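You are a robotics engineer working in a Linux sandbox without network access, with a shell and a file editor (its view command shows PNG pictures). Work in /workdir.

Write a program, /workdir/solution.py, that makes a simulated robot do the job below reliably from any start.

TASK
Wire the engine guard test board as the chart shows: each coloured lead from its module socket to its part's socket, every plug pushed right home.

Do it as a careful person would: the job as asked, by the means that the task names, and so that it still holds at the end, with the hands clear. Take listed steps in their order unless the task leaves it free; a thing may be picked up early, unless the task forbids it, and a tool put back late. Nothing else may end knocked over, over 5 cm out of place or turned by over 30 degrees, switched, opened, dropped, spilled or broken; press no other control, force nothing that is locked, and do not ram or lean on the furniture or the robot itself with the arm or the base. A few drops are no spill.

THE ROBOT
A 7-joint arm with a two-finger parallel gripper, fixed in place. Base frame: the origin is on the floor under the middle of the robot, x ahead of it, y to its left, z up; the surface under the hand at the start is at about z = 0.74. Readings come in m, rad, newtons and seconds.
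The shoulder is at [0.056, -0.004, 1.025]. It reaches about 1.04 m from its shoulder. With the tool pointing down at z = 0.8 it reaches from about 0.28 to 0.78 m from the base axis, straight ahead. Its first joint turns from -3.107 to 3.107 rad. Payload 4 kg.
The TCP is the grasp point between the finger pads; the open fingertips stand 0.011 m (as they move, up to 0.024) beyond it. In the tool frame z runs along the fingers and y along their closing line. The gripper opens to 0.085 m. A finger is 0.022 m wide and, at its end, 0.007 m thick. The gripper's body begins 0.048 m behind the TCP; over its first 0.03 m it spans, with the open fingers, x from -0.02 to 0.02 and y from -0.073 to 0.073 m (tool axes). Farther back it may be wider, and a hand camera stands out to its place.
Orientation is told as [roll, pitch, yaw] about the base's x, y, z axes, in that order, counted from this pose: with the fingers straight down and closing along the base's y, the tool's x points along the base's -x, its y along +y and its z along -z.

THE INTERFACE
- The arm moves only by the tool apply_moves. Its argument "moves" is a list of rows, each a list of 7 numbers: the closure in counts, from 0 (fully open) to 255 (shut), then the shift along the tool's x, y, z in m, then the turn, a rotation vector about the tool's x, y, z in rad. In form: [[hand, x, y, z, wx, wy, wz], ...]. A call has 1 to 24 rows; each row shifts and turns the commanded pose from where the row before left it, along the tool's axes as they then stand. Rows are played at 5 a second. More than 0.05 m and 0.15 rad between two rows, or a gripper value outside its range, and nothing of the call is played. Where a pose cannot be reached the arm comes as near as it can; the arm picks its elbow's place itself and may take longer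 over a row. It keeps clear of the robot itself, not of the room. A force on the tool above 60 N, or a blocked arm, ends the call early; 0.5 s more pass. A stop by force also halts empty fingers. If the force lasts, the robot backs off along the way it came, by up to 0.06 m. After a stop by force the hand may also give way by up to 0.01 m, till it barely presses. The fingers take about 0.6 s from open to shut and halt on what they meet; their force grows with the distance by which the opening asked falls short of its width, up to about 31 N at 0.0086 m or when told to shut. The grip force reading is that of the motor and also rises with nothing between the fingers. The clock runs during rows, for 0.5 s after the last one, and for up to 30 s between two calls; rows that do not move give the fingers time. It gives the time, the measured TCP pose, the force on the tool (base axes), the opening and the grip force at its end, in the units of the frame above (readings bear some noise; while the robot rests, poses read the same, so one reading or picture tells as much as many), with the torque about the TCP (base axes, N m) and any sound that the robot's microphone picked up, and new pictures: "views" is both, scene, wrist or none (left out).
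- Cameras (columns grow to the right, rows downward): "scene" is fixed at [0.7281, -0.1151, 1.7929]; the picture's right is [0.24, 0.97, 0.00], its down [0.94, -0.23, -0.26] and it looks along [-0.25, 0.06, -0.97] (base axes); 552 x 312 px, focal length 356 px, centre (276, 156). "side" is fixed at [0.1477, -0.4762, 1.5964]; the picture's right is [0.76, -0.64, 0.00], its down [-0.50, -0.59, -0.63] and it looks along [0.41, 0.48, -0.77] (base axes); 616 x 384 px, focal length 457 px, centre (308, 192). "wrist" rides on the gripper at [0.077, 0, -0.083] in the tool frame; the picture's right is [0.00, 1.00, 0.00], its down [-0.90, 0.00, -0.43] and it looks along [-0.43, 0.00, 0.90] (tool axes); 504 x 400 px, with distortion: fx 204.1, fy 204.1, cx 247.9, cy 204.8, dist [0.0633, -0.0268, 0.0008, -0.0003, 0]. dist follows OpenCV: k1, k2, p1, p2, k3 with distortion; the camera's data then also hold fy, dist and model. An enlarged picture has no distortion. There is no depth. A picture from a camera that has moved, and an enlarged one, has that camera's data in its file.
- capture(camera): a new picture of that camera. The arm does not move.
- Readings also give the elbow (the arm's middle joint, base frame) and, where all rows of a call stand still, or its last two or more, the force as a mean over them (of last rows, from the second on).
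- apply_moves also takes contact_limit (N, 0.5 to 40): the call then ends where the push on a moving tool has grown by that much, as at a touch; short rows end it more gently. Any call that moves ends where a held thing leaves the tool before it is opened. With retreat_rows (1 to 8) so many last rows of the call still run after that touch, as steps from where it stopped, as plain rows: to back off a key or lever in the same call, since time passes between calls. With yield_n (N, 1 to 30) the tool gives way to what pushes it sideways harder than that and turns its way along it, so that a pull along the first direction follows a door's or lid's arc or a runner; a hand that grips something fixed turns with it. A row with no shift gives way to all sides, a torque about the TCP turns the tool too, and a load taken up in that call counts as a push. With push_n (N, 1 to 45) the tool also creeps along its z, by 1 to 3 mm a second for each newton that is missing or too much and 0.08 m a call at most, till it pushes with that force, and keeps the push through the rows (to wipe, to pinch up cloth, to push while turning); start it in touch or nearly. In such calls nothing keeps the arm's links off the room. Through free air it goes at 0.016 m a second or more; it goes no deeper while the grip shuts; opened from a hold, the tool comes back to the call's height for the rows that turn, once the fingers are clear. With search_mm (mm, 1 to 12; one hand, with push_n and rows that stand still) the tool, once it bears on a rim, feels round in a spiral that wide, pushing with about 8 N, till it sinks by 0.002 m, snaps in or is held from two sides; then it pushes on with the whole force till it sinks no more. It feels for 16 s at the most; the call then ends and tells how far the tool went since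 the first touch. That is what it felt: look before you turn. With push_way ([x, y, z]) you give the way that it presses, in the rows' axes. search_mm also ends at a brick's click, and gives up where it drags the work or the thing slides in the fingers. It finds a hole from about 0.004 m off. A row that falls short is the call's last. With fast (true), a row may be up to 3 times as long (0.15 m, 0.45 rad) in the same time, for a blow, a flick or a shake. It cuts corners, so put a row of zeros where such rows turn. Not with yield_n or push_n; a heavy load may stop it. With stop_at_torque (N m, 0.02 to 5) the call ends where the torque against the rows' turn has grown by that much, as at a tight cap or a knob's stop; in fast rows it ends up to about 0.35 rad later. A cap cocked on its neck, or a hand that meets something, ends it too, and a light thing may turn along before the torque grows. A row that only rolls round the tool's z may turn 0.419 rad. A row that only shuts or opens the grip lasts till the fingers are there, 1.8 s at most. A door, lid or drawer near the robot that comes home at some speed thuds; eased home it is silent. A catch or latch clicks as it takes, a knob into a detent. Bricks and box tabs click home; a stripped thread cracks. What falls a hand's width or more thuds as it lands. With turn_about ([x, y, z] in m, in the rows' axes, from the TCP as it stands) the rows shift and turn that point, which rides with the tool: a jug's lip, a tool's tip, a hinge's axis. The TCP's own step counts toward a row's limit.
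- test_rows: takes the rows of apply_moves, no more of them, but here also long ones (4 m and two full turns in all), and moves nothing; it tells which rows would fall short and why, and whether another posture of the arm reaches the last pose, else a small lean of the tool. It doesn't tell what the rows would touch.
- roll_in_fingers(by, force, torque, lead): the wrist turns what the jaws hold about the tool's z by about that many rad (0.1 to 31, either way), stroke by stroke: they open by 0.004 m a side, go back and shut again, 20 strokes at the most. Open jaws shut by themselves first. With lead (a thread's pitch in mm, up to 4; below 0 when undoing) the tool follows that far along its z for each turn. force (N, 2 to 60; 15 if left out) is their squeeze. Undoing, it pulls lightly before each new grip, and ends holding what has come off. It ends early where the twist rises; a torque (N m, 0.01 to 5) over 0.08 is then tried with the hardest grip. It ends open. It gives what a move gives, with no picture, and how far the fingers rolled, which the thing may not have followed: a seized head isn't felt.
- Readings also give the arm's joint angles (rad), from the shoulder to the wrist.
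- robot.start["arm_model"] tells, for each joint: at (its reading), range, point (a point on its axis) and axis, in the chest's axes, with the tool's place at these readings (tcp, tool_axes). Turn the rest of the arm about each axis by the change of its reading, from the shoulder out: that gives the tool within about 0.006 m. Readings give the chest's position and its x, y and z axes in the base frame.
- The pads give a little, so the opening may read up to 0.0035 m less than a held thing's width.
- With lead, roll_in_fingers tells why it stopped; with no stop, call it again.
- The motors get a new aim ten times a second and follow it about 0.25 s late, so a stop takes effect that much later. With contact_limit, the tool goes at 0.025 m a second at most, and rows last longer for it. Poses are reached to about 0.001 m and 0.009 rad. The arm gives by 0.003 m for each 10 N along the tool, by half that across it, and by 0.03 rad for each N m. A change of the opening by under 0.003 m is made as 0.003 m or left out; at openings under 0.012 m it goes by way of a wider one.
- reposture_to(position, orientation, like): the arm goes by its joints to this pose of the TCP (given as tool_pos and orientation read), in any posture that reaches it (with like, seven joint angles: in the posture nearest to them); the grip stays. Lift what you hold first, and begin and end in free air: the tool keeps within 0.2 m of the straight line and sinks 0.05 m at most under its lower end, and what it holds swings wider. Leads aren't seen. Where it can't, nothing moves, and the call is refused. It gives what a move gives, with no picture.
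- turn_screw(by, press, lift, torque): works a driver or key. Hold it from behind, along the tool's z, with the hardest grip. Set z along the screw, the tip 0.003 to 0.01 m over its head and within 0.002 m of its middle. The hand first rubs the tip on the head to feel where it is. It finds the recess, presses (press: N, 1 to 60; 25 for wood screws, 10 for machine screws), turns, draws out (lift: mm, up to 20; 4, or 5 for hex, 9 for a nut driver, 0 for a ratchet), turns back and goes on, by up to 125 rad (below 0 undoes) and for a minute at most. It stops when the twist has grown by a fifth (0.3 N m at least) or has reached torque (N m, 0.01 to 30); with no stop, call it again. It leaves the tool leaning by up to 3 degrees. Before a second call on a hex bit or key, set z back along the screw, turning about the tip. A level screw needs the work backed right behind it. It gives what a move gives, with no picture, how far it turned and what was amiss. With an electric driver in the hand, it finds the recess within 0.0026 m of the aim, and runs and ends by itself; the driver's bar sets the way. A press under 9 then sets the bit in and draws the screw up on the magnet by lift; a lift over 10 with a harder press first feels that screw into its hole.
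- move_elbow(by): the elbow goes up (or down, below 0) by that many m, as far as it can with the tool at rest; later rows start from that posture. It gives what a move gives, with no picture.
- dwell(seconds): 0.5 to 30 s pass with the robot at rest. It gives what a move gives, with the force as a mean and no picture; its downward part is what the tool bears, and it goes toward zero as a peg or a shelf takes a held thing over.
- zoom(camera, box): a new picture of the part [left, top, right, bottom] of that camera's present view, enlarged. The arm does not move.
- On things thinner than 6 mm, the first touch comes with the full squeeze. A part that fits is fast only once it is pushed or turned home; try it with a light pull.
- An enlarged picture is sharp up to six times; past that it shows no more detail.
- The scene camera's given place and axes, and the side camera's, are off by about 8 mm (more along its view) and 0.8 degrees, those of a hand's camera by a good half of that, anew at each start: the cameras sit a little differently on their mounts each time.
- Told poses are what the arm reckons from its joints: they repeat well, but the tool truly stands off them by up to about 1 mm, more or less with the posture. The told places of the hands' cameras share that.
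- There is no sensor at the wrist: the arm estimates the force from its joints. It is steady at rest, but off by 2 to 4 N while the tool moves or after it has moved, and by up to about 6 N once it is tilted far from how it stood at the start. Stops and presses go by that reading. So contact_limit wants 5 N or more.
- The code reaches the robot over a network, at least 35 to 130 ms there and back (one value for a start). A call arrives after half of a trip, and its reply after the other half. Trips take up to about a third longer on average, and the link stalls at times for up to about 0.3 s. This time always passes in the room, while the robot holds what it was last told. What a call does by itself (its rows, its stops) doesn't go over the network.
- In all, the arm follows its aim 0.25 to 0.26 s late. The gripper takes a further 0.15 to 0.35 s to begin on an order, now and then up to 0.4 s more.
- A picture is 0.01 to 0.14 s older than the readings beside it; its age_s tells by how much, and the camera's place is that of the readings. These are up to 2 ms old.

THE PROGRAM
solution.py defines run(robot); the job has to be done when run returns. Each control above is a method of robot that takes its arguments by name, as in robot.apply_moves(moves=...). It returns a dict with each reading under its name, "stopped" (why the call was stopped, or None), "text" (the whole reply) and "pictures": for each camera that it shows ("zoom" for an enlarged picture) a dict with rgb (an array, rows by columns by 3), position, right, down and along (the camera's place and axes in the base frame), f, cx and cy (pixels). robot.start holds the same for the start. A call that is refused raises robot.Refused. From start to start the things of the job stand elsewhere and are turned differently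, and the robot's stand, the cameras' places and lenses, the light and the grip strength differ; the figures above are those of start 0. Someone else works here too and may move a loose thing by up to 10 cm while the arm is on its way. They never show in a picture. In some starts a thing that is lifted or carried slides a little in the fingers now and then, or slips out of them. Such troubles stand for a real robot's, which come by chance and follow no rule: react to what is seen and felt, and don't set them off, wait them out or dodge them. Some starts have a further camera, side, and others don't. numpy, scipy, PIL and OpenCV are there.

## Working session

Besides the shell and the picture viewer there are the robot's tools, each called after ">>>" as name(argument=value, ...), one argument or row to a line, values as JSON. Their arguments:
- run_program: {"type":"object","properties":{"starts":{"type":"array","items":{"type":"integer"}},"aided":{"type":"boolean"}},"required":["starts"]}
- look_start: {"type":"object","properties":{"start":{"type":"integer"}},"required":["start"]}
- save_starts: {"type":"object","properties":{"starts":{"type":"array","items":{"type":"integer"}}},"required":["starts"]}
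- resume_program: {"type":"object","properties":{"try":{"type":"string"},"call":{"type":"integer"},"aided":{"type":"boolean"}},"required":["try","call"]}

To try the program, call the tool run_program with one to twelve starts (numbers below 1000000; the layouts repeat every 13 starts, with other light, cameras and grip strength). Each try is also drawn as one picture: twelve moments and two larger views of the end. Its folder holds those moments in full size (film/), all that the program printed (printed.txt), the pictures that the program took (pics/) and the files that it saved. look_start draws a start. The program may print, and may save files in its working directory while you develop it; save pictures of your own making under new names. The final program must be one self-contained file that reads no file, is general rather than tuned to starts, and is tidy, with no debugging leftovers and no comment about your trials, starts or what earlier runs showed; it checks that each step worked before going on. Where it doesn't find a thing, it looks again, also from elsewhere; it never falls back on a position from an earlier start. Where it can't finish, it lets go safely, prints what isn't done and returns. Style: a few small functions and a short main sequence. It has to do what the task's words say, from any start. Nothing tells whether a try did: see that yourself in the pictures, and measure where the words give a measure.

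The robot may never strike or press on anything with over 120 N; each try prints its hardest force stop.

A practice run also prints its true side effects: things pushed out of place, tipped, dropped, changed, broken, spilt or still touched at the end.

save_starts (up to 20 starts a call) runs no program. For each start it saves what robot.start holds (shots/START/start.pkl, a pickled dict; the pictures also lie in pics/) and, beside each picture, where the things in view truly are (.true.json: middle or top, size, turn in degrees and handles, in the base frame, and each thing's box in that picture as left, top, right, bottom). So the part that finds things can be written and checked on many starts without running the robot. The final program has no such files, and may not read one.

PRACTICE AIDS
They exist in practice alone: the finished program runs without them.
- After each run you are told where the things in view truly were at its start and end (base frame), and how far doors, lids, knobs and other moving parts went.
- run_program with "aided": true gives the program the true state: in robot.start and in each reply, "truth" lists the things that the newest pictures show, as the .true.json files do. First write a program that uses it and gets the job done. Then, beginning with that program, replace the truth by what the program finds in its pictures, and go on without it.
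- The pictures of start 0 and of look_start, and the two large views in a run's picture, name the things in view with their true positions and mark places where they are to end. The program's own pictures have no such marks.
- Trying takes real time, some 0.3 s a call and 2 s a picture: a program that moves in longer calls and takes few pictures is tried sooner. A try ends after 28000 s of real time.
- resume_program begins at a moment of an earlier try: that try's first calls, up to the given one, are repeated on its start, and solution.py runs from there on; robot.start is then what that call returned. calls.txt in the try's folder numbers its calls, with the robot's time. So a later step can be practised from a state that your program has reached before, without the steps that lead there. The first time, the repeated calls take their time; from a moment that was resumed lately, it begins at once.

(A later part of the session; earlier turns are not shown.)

View /workdir/my/a.png

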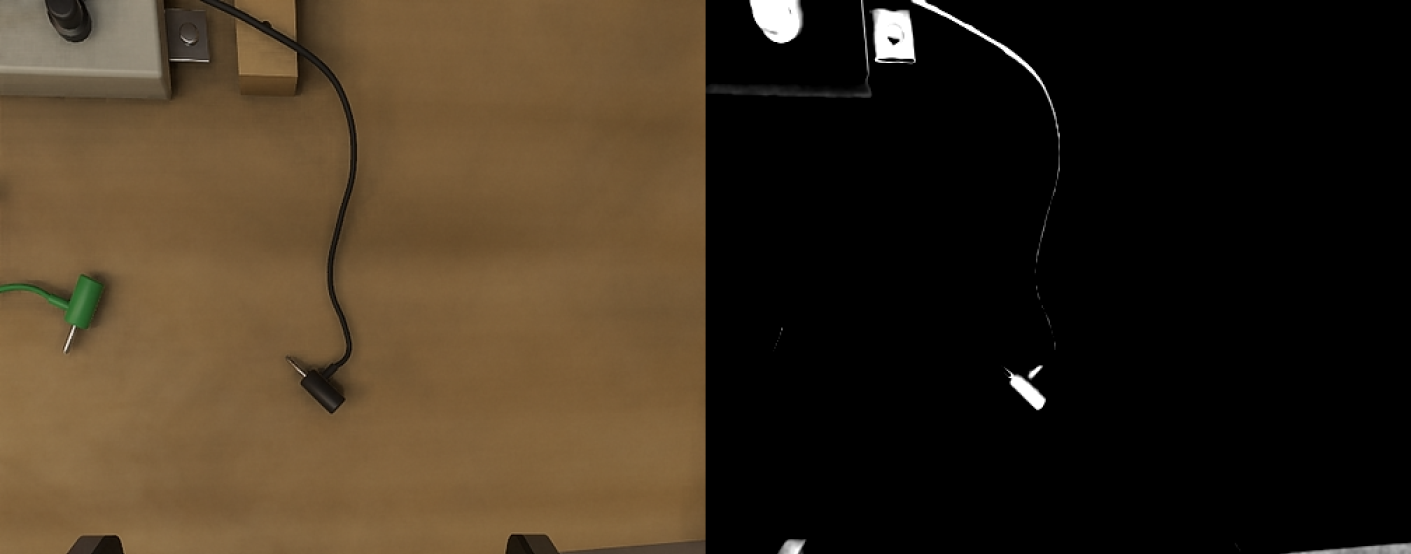

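```bash
cd /workdir && wc -l src/*.py && cat src/a*.py src/b*.py
```

```text
  159 src/a_head.py
  155 src/b_arm.py
   72 src/c_view.py
  217 src/d_board.py
  231 src/e_plug.py
  249 src/f_plan.py
  215 src/g_act.py
 1298 total
"""Wires the engine guard test board as its chart shows."""
import contextlib
import functools
import itertools
from collections import namedtuple

import cv2
import numpy as np
from scipy.cluster.hierarchy import fclusterdata
from scipy.optimize import least_squares
from scipy.spatial.transform import Rotation

UP = np.array([0.0, 0.0, 1.0])
TOOL_DOWN = np.diag([-1.0, 1.0, -1.0])
SHOULDER = np.array([0.056, -0.004, 1.025])
UPPER_ARM, FOREARM, HAND_LENGTH = 0.421, 0.314, 0.310
TABLE_Z = 0.74
WIDE_OPEN = 0.085

# The board's frame: origin on its top, between the racks; x towards the chart, y to the left.
BOARD_HEIGHT = 0.03
SOCKETS = np.array([[x, (2.5 - i) * pitch, 0.0] for x, pitch in ((0.015, 0.046), (-0.06, 0.056)) for i in range(6)])
MODULE_SOCKETS, PART_SOCKETS = range(6), range(6, 12)
RING_RADIUS = 0.0081
RACK_HOLES = np.array([[0.042 * (i - 2.5), y, -0.005] for y in (0.232, -0.232) for i in range(6)])
# Fixed things as (low corner, high corner, the lead colours that they could be mistaken for).
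FIXTURES = [((-0.13, -0.18, -0.03), (0.09, 0.18, 0.0), "white"),
            ((0.051, -0.042, 0.0), (0.08, 0.042, 0.016), "black"),
            ((-0.126, 0.217, -0.03), (0.126, 0.247, -0.005), ""),
            ((-0.126, -0.247, -0.03), (0.126, -0.217, -0.005), "")]
FIXTURES += [((-0.108 - r, y - r, 0.0), (-0.108 + r, y + r, h), alike) for y, r, h, alike in (
    (0.14, 0.011, 0.03, "red yellow"), (0.084, 0.015, 0.018, "red yellow"), (0.028, 0.013, 0.026, "green white black"),
    (-0.028, 0.014, 0.024, "black white"), (-0.084, 0.009, 0.018, "red"), (-0.14, 0.009, 0.018, "black"))]
FIXTURES += [((x - 0.012, y - 0.011, -0.03), (x + 0.012, y + 0.011, -0.027), "white black")
             for x in (-0.1, 0.06) for y in (0.191, -0.191)]
TABLE = ((-0.42, -0.51, -0.1), (0.37, 0.6, -BOARD_HEIGHT), "")
SURROUNDINGS = [((-0.7, -0.7, 0), (0.7, -0.5, 1.0), ""), ((0.36, -0.7, 0), (0.7, 0.7, 1.0), ""),
                ((0.0, 0.44, 0), (0.7, 0.7, 0.01), "")]
SHELF = (0.11, 0.61)
MAP_HALF = 0.7
TILES = ((-0.25, 0.0), (-0.22, 0.28), (0.07, 0.28), (0.0, 0.0), (0.07, -0.28), (-0.22, -0.28))

# The chart's frame: origin amid its dots; x up the sheet, y to the left, z out of the sheet.
CHART_DOTS = np.array([[x, (2.5 - i) * pitch, 0.0] for x, pitch in ((0.0615, 0.0575), (-0.0615, 0.0655)) for i in range(6)])
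CHART_SHEET = ((-0.146, -0.203, -0.004), (0.168, 0.203, 0.0), "yellow green white red blue black")

# A plug's frame: origin where the pin leaves the body; z along the pin, x along the cord's sleeve.
PLUG_RADIUS, PLUG_LENGTH, PIN_LENGTH = 0.007, 0.028, 0.018
SLEEVE_Z, SLEEVE_RADIUS, SLEEVE_END = -0.008, 0.003, 0.017
PLUG_MIDDLE = np.array([0.0, 0.0, -PLUG_LENGTH / 2])
PIN_TIP = np.array([0.0, 0.0, PIN_LENGTH])
PLUG_GRIP, CORD_GRIP = (0.0122, 0.0148), (0.001, 0.006)
SLANTS = (0, 18, -18, 34, -34, 38, -38, 45, -45, 55, -55, 70, -70, 90, -90, 110, -110)
RELEASE_OPENING, HOVER = 0.024, 0.1
FEELING = 0.001 * np.array([(0, 0), (2.5, 0), (-2.5, 0), (0, 2.5), (0, -2.5), (0, 0), (5, 0), (-5, 0),
                            (2.5, 2.5), (-2.5, -2.5), (2.5, -2.5), (-2.5, 2.5), (7.5, 0), (-7.5, 0)])
MOST_STEPS, LAY_COST, UNWINDING = 70, 34, 4.0

COLOURS = ("yellow", "green", "white", "red", "blue", "black")
HUES = {"yellow": (39.5, 65, 0.56), "green": (85, 170, 0.24), "red": (-25, 17, 0.48), "blue": (205, 245, 0.32)}


def unit(v):
    return v / np.maximum(np.linalg.norm(v, axis=-1, keepdims=True), 1e-12)


def turn(vector):
    return Rotation.from_rotvec(vector).as_matrix()


def wrapped(angle):
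    return (angle + np.pi) % (2 * np.pi) - np.pi


def heading(v):
    return np.arctan2(v[1], v[0])


def level(angle):
    return np.array([np.cos(angle), np.sin(angle), 0.0])


class Frame(namedtuple("Frame", "at axes")):
    """A place with its axes as columns."""

    def point(self, local):
        return self.at + np.asarray(local) @ self.axes.T

    def local(self, points):
        return (np.asarray(points) - self.at) @ self.axes

    def times(self, inner):
        return Frame(self.point(inner.at), self.axes @ inner.axes)

    def inverse(self):
        return Frame(-self.at @ self.axes, self.axes.T)

    def moved(self, shift):
        return Frame(self.at + shift, self.axes)

    def nudged(self, change):
        """Shifted by change[:3] and turned by change[3:], along its own axes."""
        return Frame(self.point(change[:3]), self.axes @ turn(change[3:]))

    def change_to(self, other):
        return np.r_[self.local(other.at), Rotation.from_matrix(self.axes.T @ other.axes).as_rotvec()]


CHART_PLACE = Frame(np.array([0.22, 0.0, 0.096]), turn([0.0, -np.radians(60), 0.0]))


class Box(namedtuple("Box", "frame low high alike", defaults=[""])):
    """A block between two corners in a frame."""

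    def distance(self, points):
        local = self.frame.local(points)
        beyond = np.maximum(self.low - local, local - self.high)
        return np.linalg.norm(np.maximum(beyond, 0), axis=-1) + np.minimum(beyond.max(-1), 0)

    def hit(self, eye, rays, margin=0.0):
        """How far each ray goes till it meets the block."""
        start, slope = self.frame.local(eye), 1 / (rays @ self.frame.axes + 1e-12)
        one, other = (self.low - start - margin) * slope, (self.high - start + margin) * slope
        enter, leave = np.minimum(one, other).max(-1), np.maximum(one, other).min(-1)
        return np.where((enter < leave) & (enter > 0), enter, np.inf)


def fingertip(width):
    """How far the fingertips stand beyond the TCP at this opening."""
    return np.sqrt(0.057 ** 2 - (width / 2 - 0.005) ** 2) - 0.033


def hand_boxes(tool, width):
    """The fingers, then the rest of the hand and the wrist."""
    tip, y = fingertip(width), width / 2
    finger = [((-0.011, y, tip - 0.008), (0.011, y + 0.008, tip)),
              ((-0.011, y, tip - 0.038), (0.011, y + 0.014, tip - 0.008)),
              ((-0.014, y - 0.002, tip - 0.05), (0.014, y + 0.03, tip - 0.038))]
    finger += [((a[0], -b[1], a[2]), (b[0], -a[1], b[2])) for a, b in finger]
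    rest = [((-0.02, -0.06 - y / 3, -0.085), (0.02, 0.06 + y / 3, tip - 0.055)),
            ((-0.04, -0.04, -0.15), (0.04, 0.04, -0.088)), ((-0.056, -0.02, -0.12), (-0.036, 0.02, -0.078)),
            ((0.062, -0.015, -0.108), (0.094, 0.015, -0.078)), ((0.035, -0.045, -0.168), (0.08, 0.045, -0.138)),
            ((-0.046, -0.046, -0.36), (0.046, 0.046, -0.15))]
    return [Box(tool, low, high) for low, high in finger + rest]


@functools.lru_cache
def hand_points(width):
    """Points on the fingers, and on the rest of the hand with a margin round it, in the tool's frame."""
    clouds = []
    for index, box in enumerate(hand_boxes(None, width)):
        margin, pitch = (0.0, 0.004) if index < 6 else (0.004, 0.012)
        low, high = np.array(box.low) - margin, np.array(box.high) + margin
        ticks = [np.linspace(a, b, int(np.ceil((b - a) / pitch)) + 1) for a, b in zip(low, high)]
        grid = np.stack(np.meshgrid(*ticks), -1).reshape(-1, 3)
        clouds.append(grid[(np.isclose(grid, low) | np.isclose(grid, high)).any(1)])
    return np.concatenate(clouds[:6]), np.concatenate(clouds[6:])


# ---------------------------------------------------------------- the arm

def tool_axes(lean, spin):
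    """Tool axes for a lean (level rotation vector) and a spin (0: the camera stands on the far side)."""
    return turn([lean[0], lean[1], 0.0]) @ turn(UP * (spin + np.pi)) @ TOOL_DOWN


def tilted(way, lean):
    """Tool axes with the camera on the side `way` and the fingers pointing that way by `lean`."""
    return tool_axes(-lean * level(way + np.pi / 2), way)


PARKED = Frame(np.array([0.53, 0.0, 1.03]), tilted(0.0, 0.6))


def lean_and_spin(pose):
    """The inverse of tool_axes, with the spin on the side that the last joint can reach."""
    z = pose.axes[:, 2]
    lean = unit(np.cross(-UP, z)) * np.arccos(np.clip(-z[2], -1, 1))
    bearing = heading(pose.at - HAND_LENGTH * z - SHOULDER * [0, 1, 1])
    return lean[:2], bearing + wrapped(heading(turn(-lean) @ pose.axes[:, 0]) - bearing)


def posture(pose):
    """Joint angles with the elbow straight up, and the room left to the arm's limits (below 0: out of reach)."""
    wrist = pose.at - HAND_LENGTH * pose.axes[:, 2] - SHOULDER
    reach = np.linalg.norm(wrist)
    bend = np.arccos(np.clip((reach ** 2 - UPPER_ARM ** 2 - FOREARM ** 2) / (2 * UPPER_ARM * FOREARM), -1, 1))
    raised = np.arccos(wrist[2] / reach) - np.arctan2(FOREARM * np.sin(bend), UPPER_ARM + FOREARM * np.cos(bend))
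    hand = (turn(UP * heading(wrist)) @ turn([0, raised + bend, 0])).T @ pose.axes
    twist, fold = np.arctan2(hand[1, 2], hand[0, 2]), np.arccos(np.clip(hand[2, 2], -1, 1))
    room = min(10 * (0.715 - reach), 2.45 - bend, 1.97 - fold, 4 * wrist[0] - 0.2)
    return [heading(wrist), raised, 0.0, bend, twist, fold, np.arctan2(hand[2, 1], hand[2, 0])], room


def in_reach(pose):
    return posture(pose)[1] > 0 and abs(wrapped(lean_and_spin(pose)[1] - heading(pose.at))) < 2.75


def leaning_poses(point, local, spin):
    """Tool poses in reach that have their point `local` at `point`, leaning more and more towards the robot."""
    for lean in np.arange(0.0, 1.2, 0.06):
        axes = tool_axes(-lean * level(heading(point) + np.pi / 2), spin)
        pose = Frame(point - axes @ local, axes)
        if posture(pose)[1] > 0.05:
            yield pose


def path(poses, step):
    """Poses on straight lines from each of these to the next, beginning and ending gently."""
    between = []
    for start, end in zip(poses, poses[1:]):
        (lean0, spin0), (lean1, spin1) = lean_and_spin(start), lean_and_spin(end)
        swing = np.linalg.norm(lean1 - lean0) + abs(spin1 - spin0)
        count = int(np.ceil(max(np.linalg.norm(end.at - start.at) / step, swing / 0.14, 1e-3)))
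        parts = np.cumsum(np.convolve(np.ones(count), np.ones(min(count, 3))))
        between += [Frame(start.at + t * (end.at - start.at),
                          tool_axes(lean0 + t * (lean1 - lean0), spin0 + t * (spin1 - spin0))) for t in parts / parts[-1]]
    return between


class Arm:
    """The robot with its newest reading."""

    def __init__(self, robot):
        self.robot, self.reading, self.closure, self.heard = robot, robot.start, 0, set()
        self.lens = robot.start["pictures"]["wrist"]
        self.told_mount = self.pose.inverse().times(camera_frame(self.lens))
        self.aim, self.mount_error = self.pose, np.zeros(6)

    @property
    def pose(self):
        axes = Rotation.from_euler("xyz", self.reading["orientation"]).as_matrix() @ TOOL_DOWN
        return Frame(np.array(self.reading["tool_pos"]), axes)

    @property
    def width(self):
        return self.reading["gripper_width"]

    @property
    def holding(self):
        return self.closure == 255 and self.width > CORD_GRIP[0]

    @property
    def force(self):
        return np.array(self.reading.get("mean force", self.reading["force"]))

    @property
    def mount(self):
        return self.told_mount.nudged(self.mount_error)

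    def rows(self, poses):
        steps = [a.inverse().times(b) for a, b in zip([self.aim] + poses, poses)]
        return [[self.closure, *s.at.tolist(), *Rotation.from_matrix(s.axes).as_rotvec().tolist()] for s in steps]

    def play(self, poses, bearing=False, **options):
        """Moves through the poses; tells whether the last one was reached. The aim follows the readings,
        unless the tool is bearing on something."""
        for first in range(0, len(poses), 24):
            part = poses[first:first + 24]
            self.reading = self.robot.apply_moves(moves=self.rows(part), **options)
            self.heard |= {sound for sound in ("snap", "pop") if sound in self.reading["text"]}
            if self.reading["stopped"] or "out of reach" in self.reading["text"]:
                self.aim = self.pose
                return False
            gap = part[-1].change_to(self.pose)
            self.aim = part[-1].nudged(gap * (0 if bearing else 0.4 if np.linalg.norm(gap[:3]) < 0.0015 else 1))
        return True

    def go(self, *goals, step=0.045, rest=1, **options):
        return self.play(path([self.aim, *goals], step) + [goals[-1]] * rest, **options)

    def can(self, goals):
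        """Whether the arm could go through these poses from where it stands."""
        poses = path([self.aim, *goals], 0.045)
        some = [poses[i] for i in np.unique(np.linspace(0, len(poses) - 1, 24).round().astype(int))]
        try:
            return "would fall short" not in self.robot.test_rows(moves=self.rows(some))
        except self.robot.Refused:
            return False

    def stay(self, rows=2, **options):
        return self.play([self.aim] * rows, **options)

    def open_to(self, width):
        self.closure = int(np.clip(round(255 - 3000 * width), 0, 255))
        self.stay()

    def repose(self, pose):
        """Goes to the pose by its joints, elbow up."""
        angles = Rotation.from_matrix(pose.axes @ TOOL_DOWN).as_euler("xyz")
        with contextlib.suppress(self.robot.Refused):
            self.reading = self.robot.reposture_to(position=pose.at.tolist(), orientation=angles.tolist(),
                                                   like=[float(q) for q in posture(pose)[0]])
        self.aim = self.pose

    def zoom(self, point, span):
        """An enlarged wrist picture, `span` wide round `point`."""
        x, y, z = self.pose.times(self.mount).local(point)
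        rows, columns = self.lens["rgb"].shape[:2]
        bulge = 1 + self.lens["dist"][0] * min((x * x + y * y) / z ** 2, 1)
        middle = np.array([self.lens["cx"], self.lens["cy"]]) + self.lens["f"] * bulge * np.array([x, y]) / z
        size = np.array([1.0, rows / columns]) * np.clip(self.lens["f"] * span / z, columns / 6, columns * 0.6)
        corner = np.clip(middle - size / 2, 0, [columns, rows] - size)
        reply = self.robot.zoom(camera="wrist", box=[int(n) for n in (*corner, *(corner + size))])
        return View(reply["pictures"]["zoom"], self.mount_error, self.pose, self.width)

    def viewing_poses(self, point, eye, span):
        """Tool poses with the camera at `eye` and `span` round `point` in its sight."""
        for spin in (0.0, 1.3, -1.3, 2.2, -2.2):
            for pose in leaning_poses(eye, self.mount.at, spin):
                x, y, z = pose.times(self.mount).local(point)
                if abs(x) + span / 2 < 1.15 * z and 0.4 * span - 0.95 * z < y < 0.2 * z:
                    yield pose
```

```bash
cd /workdir && cat src/c*.py src/d*.py
```

```text
# ---------------------------------------------------------------- pictures

def camera_frame(picture):
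    axes = np.column_stack([picture["right"], picture["down"], picture["along"]])
    return Frame(np.array(picture["position"]), Rotation.from_matrix(axes).as_matrix())


class View:
    """An enlarged wrist picture with the pose and opening of the hand that took it."""

    def __init__(self, picture, mount_error, tool, width):
        self.rgb, self.f = picture["rgb"], picture["f"]
        self.middle = np.array([picture["cx"], picture["cy"]]) - 0.5
        self.told, self.tool, self.width = camera_frame(picture), tool, width
        self.camera = self.told.nudged(mount_error)

    def project(self, points, camera=None):
        local = (camera or self.camera).local(points)
        return self.middle + self.f * local[..., :2] / np.maximum(local[..., 2:], 1e-3)

    def ray(self, pixels):
        slopes = (np.asarray(pixels) - self.middle) / self.f
        return unit(np.concatenate([slopes, np.ones_like(slopes[..., :1])], -1) @ self.camera.axes.T)

    def at_height(self, pixels, z):
        ray = self.ray(pixels)
        return self.camera.at + ray * (z - self.camera.at[2]) / ray[..., 2:]

    def sample(self, image, points, outside=0.0):
        """The image's values at an array (rows, ..., 3) of points in the room."""
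        pixels = self.project(points).astype(np.float32).reshape(len(points), -1, 2)
        values = cv2.remap(image, pixels, None, cv2.INTER_LINEAR, borderValue=(outside,) * 3)
        return values.reshape(points.shape[:-1] + image.shape[2:])

    def ranges(self, boxes, margin=0.0):
        """For each pixel, how far off the nearest of the boxes is."""
        rows, columns = self.rgb.shape[:2]
        rays = self.ray(np.stack(np.meshgrid(np.arange(0.5, columns, 2), np.arange(0.5, rows, 2)), -1))
        nearest = np.min([np.full(rays.shape[:2], 9.0)] + [b.hit(self.camera.at, rays, margin) for b in boxes], 0)
        return cv2.resize(nearest.astype(np.float32), (columns, rows), interpolation=cv2.INTER_NEAREST)

    def balanced(self, grey):
        return cv2.GaussianBlur(self.rgb.astype(np.float32) / grey.astype(np.float32), (0, 0), 1)


def ramp(x, edge, width):
    return np.clip((x - edge) / width + 0.5, 0, 1)


def likeness(image, colour):
    """How much each pixel (0 to 1) looks like this lead colour; the board's grey is 1 in the image."""
    hue, saturation, value = np.moveaxis(cv2.cvtColor(image, cv2.COLOR_RGB2HSV), -1, 0)
    if colour == "black":
        return ramp(-value, -0.56, 0.14) * ramp(-saturation * value / (value + 0.08), -0.18, 0.1)
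    if colour == "white":
        return ramp(value, 0.58, 0.15) * ramp(-saturation, -0.21, 0.1)
    low, high, vivid = HUES[colour]
    hue = (hue + 60) % 360 - 60
    return ramp(hue, low, 4) * ramp(-hue, -high, 8) * ramp(saturation, vivid, 0.12) * ramp(value, 0.15, 0.1)


def thickness(mask):
    """For each pixel of a mask, the distance to its edge."""
    solid = cv2.morphologyEx((mask > 0.5).astype(np.uint8), cv2.MORPH_CLOSE, np.ones((3, 3), np.uint8))
    return cv2.distanceTransform(solid, cv2.DIST_L2, 5)


def plane_grid(middle, half, pitch):
    x, y = np.meshgrid(*[np.arange(-h, h, pitch) for h in half], indexing="ij")
    return middle + np.stack([x, y, 0 * x], -1)


# ---------------------------------------------------------------- the board

def find_rings(view, middle, half, pitch):
    """Centres of the socket rings, dark or glaring, on the level plane through `middle`."""
    grid = plane_grid(middle, half, pitch)
    grey = view.sample(view.rgb.mean(2, dtype=np.float32), grid, np.nan)
    n = int(0.0105 / pitch)
    radius = np.hypot(*np.mgrid[-n:n + 1, -n:n + 1]) * pitch
    inked = np.maximum(0.0022 - radius, 0.0005 - abs(radius - RING_RADIUS))
    pattern = cv2.GaussianBlur(np.clip(inked / pitch + 0.5, 0, 1).astype(np.float32), (0, 0), 1)
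    unseen = cv2.dilate(np.isnan(grey).astype(np.uint8), np.ones_like(pattern, np.uint8))[n:-n, n:-n]
    match = abs(cv2.matchTemplate(np.nan_to_num(grey), pattern, cv2.TM_CCOEFF_NORMED)) * (1 - unseen)
    peaks = (match == cv2.dilate(match, np.ones_like(pattern, np.uint8))) & (match > 0.55)
    rings = []
    for i, j in np.argwhere(peaks[1:-1, 1:-1]) + 1:
        fine = [(c - a) / (2 * (2 * b - a - c) + 1e-9) for a, b, c in (match[i - 1:i + 2, j], match[i, j - 1:j + 2])]
        rings.append(grid[i + n, j + n] + pitch * np.array([*fine, 0.0]))
    return np.array(rings).reshape(-1, 3)


def match_sockets(rings):
    """The board frame that puts the most sockets on these rings, or None. They may be a little out of scale."""
    best, most = None, 8.5
    for (a, b), (p, q) in itertools.product(itertools.combinations(rings, 2), itertools.permutations(SOCKETS, 2)):
        scale = np.linalg.norm(b - a) / np.linalg.norm(q - p)
        if np.linalg.norm(q - p) > 0.12 and abs(scale - 1) < 0.12:
            axes = turn(UP * (heading(b - a) - heading(q - p)))
            board = Frame((a + b - scale * axes @ (p + q)) / 2, axes)
            gaps = np.linalg.norm(board.point(scale * SOCKETS)[:, None] - rings, axis=2).min(1)
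            score = np.sum(np.clip(1.5 - gaps / 0.004, 0, 1))
            if score > most:
                best, most = board, score
    return best


def spot_board(arm):
    """The board's rough frame, from a search over the table."""
    for height, x, y in itertools.product((0.36, 0.28), (0.62, 0.72, 0.52), (-0.05, 0.1, -0.2)):
        middle = np.array([x, y, TABLE_Z + BOARD_HEIGHT])
        arm.go(next(arm.viewing_poses(middle, middle + [-0.03, 0.0, height], 1.3 * height), arm.aim), rest=2)
        board = match_sockets(find_rings(arm.zoom(middle, 1.3 * height), middle, (0.22, 0.28), 0.0007))
        if board:
            return board
    return None


def fit_board(arm, board):
    """Fits the board's frame and the wrist camera's mounting to the sockets, seen from all sides.
    Gives the frame, or None where the sockets don't bear it out, and the views."""
    middle, views, rings = board.point(SOCKETS.mean(0)), [], []
    for lean, spin, aside in (((0, 0), 0, 0.13), ((0, 0), 0, -0.13), ((0, -0.2), 1.5, -0.06), ((0.45, -0.2), 1.5, 0),
                              ((0, -0.6), 2.3, 0), ((0, -0.45), 0, 0), ((0, -0.2), -1.5, 0.06), ((-0.45, -0.2), -1.5, 0)):
        axes, aim = tool_axes(lean, spin), middle + aside * board.axes[:, 1]
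        arm.go(Frame(aim - axes @ (arm.mount.at + [-0.05, 0.0, 0.24]), axes), rest=3)
        views.append(arm.zoom((aim + middle) / 2, 0.3))
        rings += [(views[-1], views[-1].project(ring)) for ring in find_rings(views[-1], middle, (0.17, 0.17), 0.0004)]

    def placed(x):
        return board.nudged(np.r_[x[:3], 0.0, 0.0, x[3]])

    def offsets(x):
        return np.array([view.project(placed(x).point(SOCKETS), view.told.nudged(x[4:])) - pixel for view, pixel in rings])

    def misfit(x, sockets):
        return offsets(x)[np.arange(len(rings)), sockets].ravel()

    if len(rings) < 30:
        return None, views
    fit = np.zeros(10)
    for loss in ("soft_l1", "soft_l1", "cauchy"):
        nearest = np.linalg.norm(offsets(fit), axis=2).argmin(1)
        fit = least_squares(misfit, fit, args=[nearest], loss=loss, x_scale=0.01).x
    agreeing = np.linalg.norm(offsets(fit), axis=2) < 2.5
    if agreeing.sum() < 30 or agreeing.any(0).sum() < 10:
        return None, views
    arm.mount_error = fit[4:]
    for view in views:
        view.camera = view.told.nudged(arm.mount_error)
    return placed(fit), views


class Ground(namedtuple("Ground", "board heights")):
    """A height map of what stands on the table, in the board's frame, in cells of a millimetre."""

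    def cells(self, points):
        local = self.board.local(points)
        index = np.clip((local[..., :2] + MAP_HALF) * 1000, 0, len(self.heights) - 1).astype(int)
        return index[..., 0], index[..., 1], local[..., 2]

    def room(self, points):
        """How high each point is above it."""
        i, j, z = self.cells(points)
        return z - self.heights[i, j]

    def hand_room(self, tool, width):
        return min(self.room(tool.point(points)).min() for points in hand_points(width))

    def with_balls(self, centres, radius):
        offsets = plane_grid(np.zeros(3), (radius, radius), 0.0007).reshape(-1, 3)
        offsets = offsets[np.linalg.norm(offsets, axis=1) < radius]
        offsets[:, 2] = np.sqrt(radius ** 2 - np.sum(offsets ** 2, 1))
        i, j, z = self.cells(np.reshape(centres, (-1, 1, 3)) + offsets)
        heights = self.heights.copy()
        np.maximum.at(heights, (i, j), z.astype(np.float32))
        return Ground(self.board, heights)

    def lowered(self, depth):
        return Ground(self.board, self.heights - depth)

    def widened(self, margin):
        return Ground(self.board, cv2.dilate(self.heights, np.ones((2 * int(margin * 1000) + 1,) * 2, np.uint8)))


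class Bench:
    """What is known of the table: the board, the chart and where the plugs were last seen."""

    def __init__(self, board, views):
        self.board, self.table_z = board, board.at[2] - BOARD_HEIGHT
        patch = plane_grid(board.point([-0.02, 0.0, 0.0]), (0.05, 0.1), 0.004)
        self.grey = np.nanmedian([v.sample(v.rgb.astype(np.float32), patch, np.nan) for v in views], (0, 1, 2))
        self.holes = board.point(np.r_[SOCKETS, RACK_HOLES])
        self.last_seen = {colour: [] for colour in COLOURS}
        self.wiring, self.missed, self.laid = None, [], []
        self.tiles, self.racked, self.plugged, self.unseated = {}, {}, {}, {}
        self.set_chart(board.times(CHART_PLACE))

    def set_chart(self, chart):
        self.chart = chart
        self.fixtures = [Box(self.board, *fixture) for fixture in FIXTURES + [TABLE]] + [Box(chart, *CHART_SHEET)]
        heights = np.full((int(2000 * MAP_HALF),) * 2, -BOARD_HEIGHT, np.float32)
        for low, high, _ in FIXTURES + SURROUNDINGS:
            (i, j), (k, m) = ((np.array([low[:2], high[:2]]) + MAP_HALF) * 1000).round().astype(int)
            heights[i:k, j:m] = np.maximum(heights[i:k, j:m], high[2])
        sheet = chart.point(plane_grid(np.mean(CHART_SHEET[:2], 0), np.ptp(CHART_SHEET[:2], axis=0)[:2] / 2, 0.003))
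        self.bare = Ground(self.board, heights).with_balls(sheet, 0.004)
        self.airspace = self.bare.widened(0.015)

    def partner(self, socket):
        """The socket at the other end of this one's lead."""
        return next(i for i, colour in enumerate(self.wiring) if i != socket and colour == self.wiring[socket])

    def anchored(self, socket):
        return self.partner(socket) in self.plugged

    def strike_off(self, socket):
        """Notes that the plug in this socket has to be put in anew."""
        self.plugged.pop(socket, None)
        self.unseated[self.wiring[socket]] = [self.holes[socket] + PLUG_LENGTH / 2 * UP]

    def distance(self, points):
        """How far points are from the nearest fixed thing."""
        return np.min([box.distance(points) for box in self.fixtures], 0)

    def ground(self, but=None):
        """The height map with the standing plugs, but for one at this place."""
        holes = [plug.at for plug in self.plugged.values()] + [self.board.point(RACK_HOLES[i]) for i in self.racked]
        tops = [hole + 0.022 * UP for hole in holes if but is None or np.linalg.norm((hole - but)[:2]) > 0.008]
        return self.bare.with_balls(tops, 0.01)

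    def clear(self, pose):
        """Whether the open hand is well away from everything here."""
        x, _, z = self.board.local(pose.point(hand_points(WIDE_OPEN)[1])).T
        return self.airspace.hand_room(pose, WIDE_OPEN) > 0.02 and not np.any((x > SHELF[0]) & (z > SHELF[1]))


def route(arm, bench, goal):
    """Poses that lead to the goal clear of the furniture and within the arm's reach, or None."""
    for up, back in ((0.0, 0.0), (0.05, 0.0), (0.06, 0.08), (0.1, 0.18)):
        shift = up * UP - back * bench.board.axes[:, 0]
        goals = [arm.aim.moved(shift), goal.moved(shift), goal] if up else [goal]
        if all(map(bench.clear, path([arm.aim, *goals], 0.03))) and arm.can(goals):
            return goals
    return None


def look(arm, bench, point, eye, span):
    """An enlarged picture of `point` taken from `eye`, or None if the camera can't get there."""
    for pose in itertools.islice(filter(bench.clear, arm.viewing_poses(point, eye, span)), 0, 20, 3):
        goals = route(arm, bench, pose)
        if goals and arm.go(*goals, rest=2):
            return arm.zoom(point, span)
    return None


def match_chart(bench, views):
    """The chart's frame and the colour of each of its dots, or None where the views leave doubt."""
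    painted, blots, rng = [c for c in COLOURS if c != "white"], [], np.random.default_rng(0)
    for view in views:
        image, open_sight = view.balanced(bench.grey), view.ranges(hand_boxes(view.tool, view.width)[:7], 0.003) > 1
        blots.append(np.dstack([thickness(likeness(image, colour) * open_sight) for colour in painted]))

    def radii(view, blot, dots):
        return view.sample(blot, dots) * np.linalg.norm(dots - view.camera.at, axis=-1) / view.f

    chart = bench.board.times(CHART_PLACE)
    for scale in (1.0, 0.2, 0.05):
        x, y, yaw = scale * rng.uniform(-1, 1, (3, 20000, 1)) * np.reshape([0.06, 0.1, 0.3], (3, 1, 1))
        at, axes = chart.at + np.hstack([x, y, 0 * x]), turn(yaw * UP) @ chart.axes
        dots = at[:, None] + CHART_DOTS @ axes.transpose(0, 2, 1)
        best = sum(radii(v, cv2.GaussianBlur(b.max(-1), (0, 0), 2), dots).sum(1) for v, b in zip(views, blots)).argmax()
        chart = Frame(at[best], axes[best])
    sizes = np.max([[radii(v, b[..., k].copy(), dots[best][None])[0] for k in range(len(painted))] for v, b in zip(views, blots)], 0)
    wiring = [painted[size.argmax()] if size.max() > 0.004 else "white" for size in sizes.T]
    return (chart, wiring) if sorted(wiring[:6]) == sorted(wiring[6:]) == sorted(COLOURS) else None


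def read_chart(arm, bench):
    """The lead colour that the chart shows for each socket, or None."""
    views = []
    for eye in ((-0.07, 0.0, 0.3), (-0.08, 0.1, 0.26), (-0.08, -0.1, 0.26), (-0.14, 0.0, 0.24), (-0.02, 0.0, 0.34)):
        views += filter(None, [look(arm, bench, bench.chart.at, bench.board.point(eye), 0.58)])
        found = views and (match_chart(bench, views[-1:]) or match_chart(bench, views))
        if found:
            bench.set_chart(found[0])
            return found[1]
    return None
```

```bash
cd /workdir && cat src/e*.py
```

```text
# ---------------------------------------------------------------- finding plugs

Sighting = namedtuple("Sighting", "plug standing views")


def plug_box(plug):
    return Box(plug, (-0.008, -0.008, -PLUG_LENGTH - 0.001), (0.008, 0.008, 0.001))


def upright(hole, sleeve=0.0):
    """The frame of a plug that is home in a hole."""
    return Frame(hole, turn(UP * sleeve) @ turn([np.pi, 0.0, 0.0]))


def top_seen(view, mask, hole):
    """How much of the mask lies where the top face of a plug in this hole would be."""
    return view.sample(mask, plane_grid(hole + PLUG_LENGTH * UP, (0.0045, 0.0045), 0.001)).mean()


def outline(at, axes, eye):
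    """Points on the outlines of plugs (at: n x 3, axes: n x 3 x 3) as seen from `eye`, and outward normals.
    The last eight are on the sleeve."""
    fillet, taper = 0.0011, 0.013
    arc, heights = np.linspace(0.2, np.pi - 0.2, 11)[:, None], np.linspace(-0.002, -0.026, 10)[:, None]
    at, sleeve, axis = at[:, None], axes[:, None, :, 0], axes[:, None, :, 2]
    points, normals = [], []
    for way, z in ((1, -fillet), (-1, fillet - PLUG_LENGTH)):
        sight = unit(at + z * axis - eye)
        facing = np.sum(axis * sight, -1, keepdims=True)
        side = unit(np.cross(axis, sight))
        normal = unit(side * abs(facing) * np.cos(arc) + way * np.cross(sight, side) * np.sin(arc))
        rim = side * np.cos(arc) - way * np.sign(facing) * np.cross(side, axis) * np.sin(arc)
        points.append(at + z * axis + (PLUG_RADIUS + taper * z - fillet) * rim + fillet * normal)
        normals.append(normal)
    for line, size, middles in ((axis, PLUG_RADIUS + taper * heights, at + heights * axis),
                                (sleeve, SLEEVE_RADIUS, at + SLEEVE_Z * axis + np.linspace(0.01, 0.016, 4)[:, None] * sleeve)):
        side = unit(np.cross(line, middles - eye))
        points += [middles + size * side, middles - size * side]
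        normals += [side, -side]
    return np.concatenate(points, 1), np.concatenate(normals, 1)


class Silhouette:
    """What one view shows of the plugs of one colour, but for the `known` ones."""

    def __init__(self, bench, view, colour, known=()):
        self.view, self.image = view, view.balanced(bench.grey)
        self.free = view.ranges(bench.fixtures + hand_boxes(view.tool, view.width + 0.003)[:7])
        self.mask = likeness(self.image, colour) * (view.ranges(map(plug_box, known)) > self.free - 0.001)
        self.soft = cv2.GaussianBlur(self.mask, (0, 0), view.f / 250)

    def visible(self, points):
        return self.view.sample(self.free, points) > np.linalg.norm(points - self.view.camera.at, axis=-1) - 0.004

    def contrast(self, at, axes, gap):
        """For each plug pose and outline point, how much more of the colour lies inside than outside."""
        points, normals = outline(at, axes, self.view.camera.at)
        inside, outside = (self.view.sample(self.soft, points + g * normals) for g in (-gap, gap))
        return np.where(self.visible(points), inside * (1.25 - outside), 0.4)

    def edges(self, plug, search):
        """The outline's points and normals, how far out the picture has each edge, and how clear it is."""
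        points, normals = (a[0] for a in outline(plug.at[None], plug.axes[None], self.view.camera.at))
        steps = np.arange(-search - 0.0008, search + 0.00085, 0.0001)
        lines = points[:, None] + steps[:, None] * normals[:, None]
        colours, mask = np.sqrt(self.view.sample(self.image, lines) + 0.02), self.view.sample(self.mask, lines)
        change = colours[:, 10:-6] - colours[:, 6:-10]
        slope = np.linalg.norm(change - 0.7 * change.mean(-1, keepdims=True), axis=-1)
        clear = slope * (0.03 + mask[:, :-16]) * (1.3 - mask[:, 16:]) * (1 - 0.4 * (steps[8:-8] / search) ** 2)
        near = slope ** 4 * (abs(np.arange(slope.shape[1]) - clear.argmax(1)[:, None]) <= 3) + 1e-15
        weights = np.clip(clear.max(1) / 0.02 - 0.15, 0, 1) * self.visible(points + 0.001 * normals)
        return points, normals, near @ steps[8:-8] / near.sum(1), weights


def blobs(bench, view, colour, known=()):
    """Rough places of the things in a view that have this colour and a plug's thickness, the thickest first."""
    floor = view.ranges(bench.fixtures)
    alike = [b for b in bench.fixtures if colour in b.alike] + hand_boxes(view.tool, view.width)[:7]
    mask = likeness(view.balanced(bench.grey), colour) * (view.ranges(alike + [*map(plug_box, known)], 0.003) > floor)
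    radius = thickness(mask) * (np.minimum(floor, 1) - 0.015) / view.f
    _, patch = cv2.connectedComponents((radius > 0.003).astype(np.uint8))
    radius[np.isin(patch, patch[radius > 0.016])] = 0
    radius = cv2.GaussianBlur(radius, (0, 0), 0.002 * view.f / np.median(floor))
    places = []
    while radius.max() > 0.0036:
        row, column = np.unravel_index(radius.argmax(), radius.shape)
        places.append(view.camera.at + view.ray([column, row]) * (floor[row, column] - 0.011))
        cv2.circle(radius, (int(column), int(row)), int(0.022 * view.f / floor[row, column]), 0, -1)
    return places


def best_poses(shapes, at, axes, gap, count, part=slice(0, -8)):
    score = sum(s.contrast(at, axes, gap)[:, part].mean(1) for s in shapes)
    return [Frame(at[i], axes[i]) for i in np.argsort(-score)[:count]]


def scatter(plug, shift, swing, count, rng):
    """Poses round a plug's, turned about its middle; the first is its own."""
    noise = rng.normal(size=(count, 6)) * (np.arange(count) > 0)[:, None]
    axes = plug.axes @ turn(swing * noise[:, 3:] * [1, 1, 0])
    return plug.point(PLUG_MIDDLE) + shift * noise[:, :3] - axes @ PLUG_MIDDLE, axes


def with_sleeve(shapes, plug, flips=(0, np.pi)):
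    """The same body, with its pin and sleeve on the sides where the pictures show the sleeve."""
    axes = np.array([plug.axes @ turn([flip, 0, 0]) @ turn(UP * angle)
                     for flip in flips for angle in np.arange(0, 2 * np.pi, 0.13)])
    return best_poses(shapes, plug.point(PLUG_MIDDLE) - axes @ PLUG_MIDDLE, axes, 0.0013, 1, slice(-8, None))[0]


def snap(shapes, plug, stiffness=np.zeros((6, 6))):
    """Moves a plug's outline onto the pictures' edges, against a stiffness that holds it where it is.
    Gives the pose and the share of the edges in sight that agree."""
    start, damping = plug, np.diag([0.1] * 3 + [2e-5] * 3 + [3])
    stiffness = np.pad(stiffness, (0, 1))
    for search in (0.002, 0.002, 0.0014, 0.001, 0.001, 0.0007):
        points, normals, gaps, clear = map(np.concatenate, zip(*(s.edges(plug, search) for s in shapes)))
        normals = normals @ plug.axes
        slopes = np.c_[normals, np.cross(plug.local(points), normals), np.ones(len(gaps))]
        change, pull = np.zeros(7), stiffness @ np.r_[plug.change_to(start), 0.0]
        for _ in range(5):
            weighted = slopes.T * clear / (1 + (4 * (gaps - slopes @ change) / search) ** 2)
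            change = np.linalg.solve(weighted @ slopes + damping + stiffness, weighted @ gaps + pull)
        plug = plug.nudged(change[:6])
    return plug, np.sum((abs(gaps - slopes @ change) < 0.0004) * clear) / max(len(gaps), 25 * len(shapes))


def standing_plug(shapes, hole):
    """The plug that the views show standing in this hole, or None; and how sure that is."""
    outs = np.arange(-0.002, 0.017, 0.0005)
    scores = np.array([[top_seen(s.view, s.mask, hole + out * UP) for s in shapes] for out in outs])
    at, axes = hole + outs[:, None] * UP, np.tile(upright(hole).axes, (len(outs), 1, 1))
    plug = with_sleeve(shapes, best_poses(shapes, at, axes, 0.0012, 1, slice(11, 22))[0], [0])
    plug, agreeing = snap(shapes, plug, np.diag([20, 20, 0, 0.02, 0.02, 0]))
    return (plug, agreeing + 0.27) if scores.mean(1).max() > 0.55 and scores.min(1).max() > 0.25 and agreeing > 0.13 else (None, 0)


def lying_plug(bench, shapes, near):
    """The plug that the views show near this place, or None; and how sure that is."""
    rng = np.random.default_rng(0)
    grid = near + np.mgrid[-10:11, -10:11, -10:21].transpose(1, 2, 3, 0) * 0.002
    depth = [np.where(s.visible(grid), s.view.sample(thickness(s.mask), grid) / s.view.f
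                      * np.linalg.norm(grid - s.view.camera.at, axis=-1), 0.003) for s in shapes]
    core = np.mean(np.minimum(depth, PLUG_RADIUS), 0) - 0.04 * np.linalg.norm((grid - near)[..., :2], axis=-1)
    core[bench.distance(grid) < 0.004] = -1
    middles = grid.reshape(-1, 3)[rng.choice(np.argsort(-core.ravel())[:80], 3000)]
    axes = Rotation.random(3000, random_state=0).as_matrix()
    guesses = best_poses(shapes, middles - axes @ PLUG_MIDDLE, axes, 0.002, 5)
    for shift, swing in ((0.003, 0.2), (0.002, 0.12), (0.001, 0.08), (0.0006, 0.04)):
        guesses = [best_poses(shapes, *scatter(g, shift, swing, 100, rng), 0.0015, 1)[0] for g in guesses]
    plug, agreeing = max((snap(shapes, with_sleeve(shapes, g)) for g in guesses), key=lambda fit: fit[1])
    return (plug, agreeing) if agreeing > 0.33 else (None, 0)


def close_views(arm, bench, point, span=0.11, height=0.2):
    """Enlarged pictures of a place from four sides, each as slanting as the things round it allow.
    Near the board the hand keeps higher, as wired leads arch up there."""
    x, y, _ = bench.board.local(point)
    height, views = max(height, 0.27 * (x > -0.25 and abs(y) < 0.21)), []
    for side in (0, 1, 2, 3):
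        for slant in (0.65, 0.4, 0.15):
            way = bench.board.axes @ (UP + np.tan(slant) * level(side * np.pi / 2))
            eye = point + way * max(bench.table_z + height - point[2], 0.16)
            hidden = bench.distance(point + np.arange(0.008, 0.2, 0.002)[:, None] * way).min() < 0.002
            view = None if hidden and slant > 0.2 else look(arm, bench, point, eye, span)
            if view:
                views.append(view)
                break
    return views


def examine(arm, bench, colour, place, known):
    """A close look at a place where a plug seems to be; gives the sighting or None."""
    views = close_views(arm, bench, place)
    if len(views) < 2:
        return None
    shapes = [Silhouette(bench, view, colour, known) for view in views]
    fits = [standing_plug(shapes, hole) for hole in bench.holes if np.linalg.norm((hole - place)[:2]) < 0.025]
    plug, _ = max(fits + [lying_plug(bench, shapes, place)], key=lambda fit: fit[1])
    if plug is None or any(plug_box(other).distance(plug.point(PLUG_MIDDLE)) < 0.003 for other in known):
        return None
    return Sighting(plug, bench.distance(plug.point(PIN_TIP)) < -0.004 and plug.axes[2, 2] < -0.9, views)


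def survey(arm, bench, tile):
    """Looks over one part of the table and notes which plugs stand in the holes that it shows well."""
    x, y = tile
    middle = bench.board.point([x, y, -BOARD_HEIGHT])
    view = look(arm, bench, middle, bench.board.point([x - 0.03, 0.78 * y, 0.31]), 0.44)
    if view:
        image = view.balanced(bench.grey)
        masks = {colour: likeness(image, colour) for colour in COLOURS}
        bench.tiles[tile] = view, masks
        for index, hole in enumerate(bench.board.point(RACK_HOLES)):
            if np.linalg.norm(hole - middle) < 0.2:
                bench.racked[index] = max(COLOURS, key=lambda colour: top_seen(view, masks[colour], hole))
                if top_seen(view, masks[bench.racked[index]], hole) < 0.6:
                    del bench.racked[index]
    return view


def likely_places(bench, view, colour, known):
    """Where plugs of this colour seem to be: first those in the racks, then the loose ones in this view."""
    racked = [upright(bench.board.point(RACK_HOLES[i])) for i, c in bench.racked.items() if c == colour]
    return [plug.point(PLUG_MIDDLE) for plug in racked] + blobs(bench, view, colour, known + racked)


def find_plugs(arm, bench, colour, count):
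    """Sightings of up to `count` plugs of this colour that aren't wired yet."""
    found, examined, wired = [], [], list(bench.plugged.values())

    def remoteness(tile):
        return min([np.linalg.norm(bench.board.local(p)[:2] - tile) for p in bench.last_seen[colour]], default=0)

    def places():
        yield from bench.unseated.get(colour, [])
        for tile in sorted(TILES, key=remoteness):
            view = survey(arm, bench, tile)
            yield from likely_places(bench, view, colour, wired + [s.plug for s in found])[:4] if view else []

    for place in places():
        taken = [plug_box(s.plug).distance(place) < 0.008 for s in found]
        if not any(taken + [np.linalg.norm(place - other) < 0.012 for other in examined]):
            examined.append(place)
            found += filter(None, [examine(arm, bench, colour, place, wired + [s.plug for s in found])])
        if len(found) == count:
            break
    bench.last_seen[colour] = [s.plug.at for s in found] or examined
    return found
```

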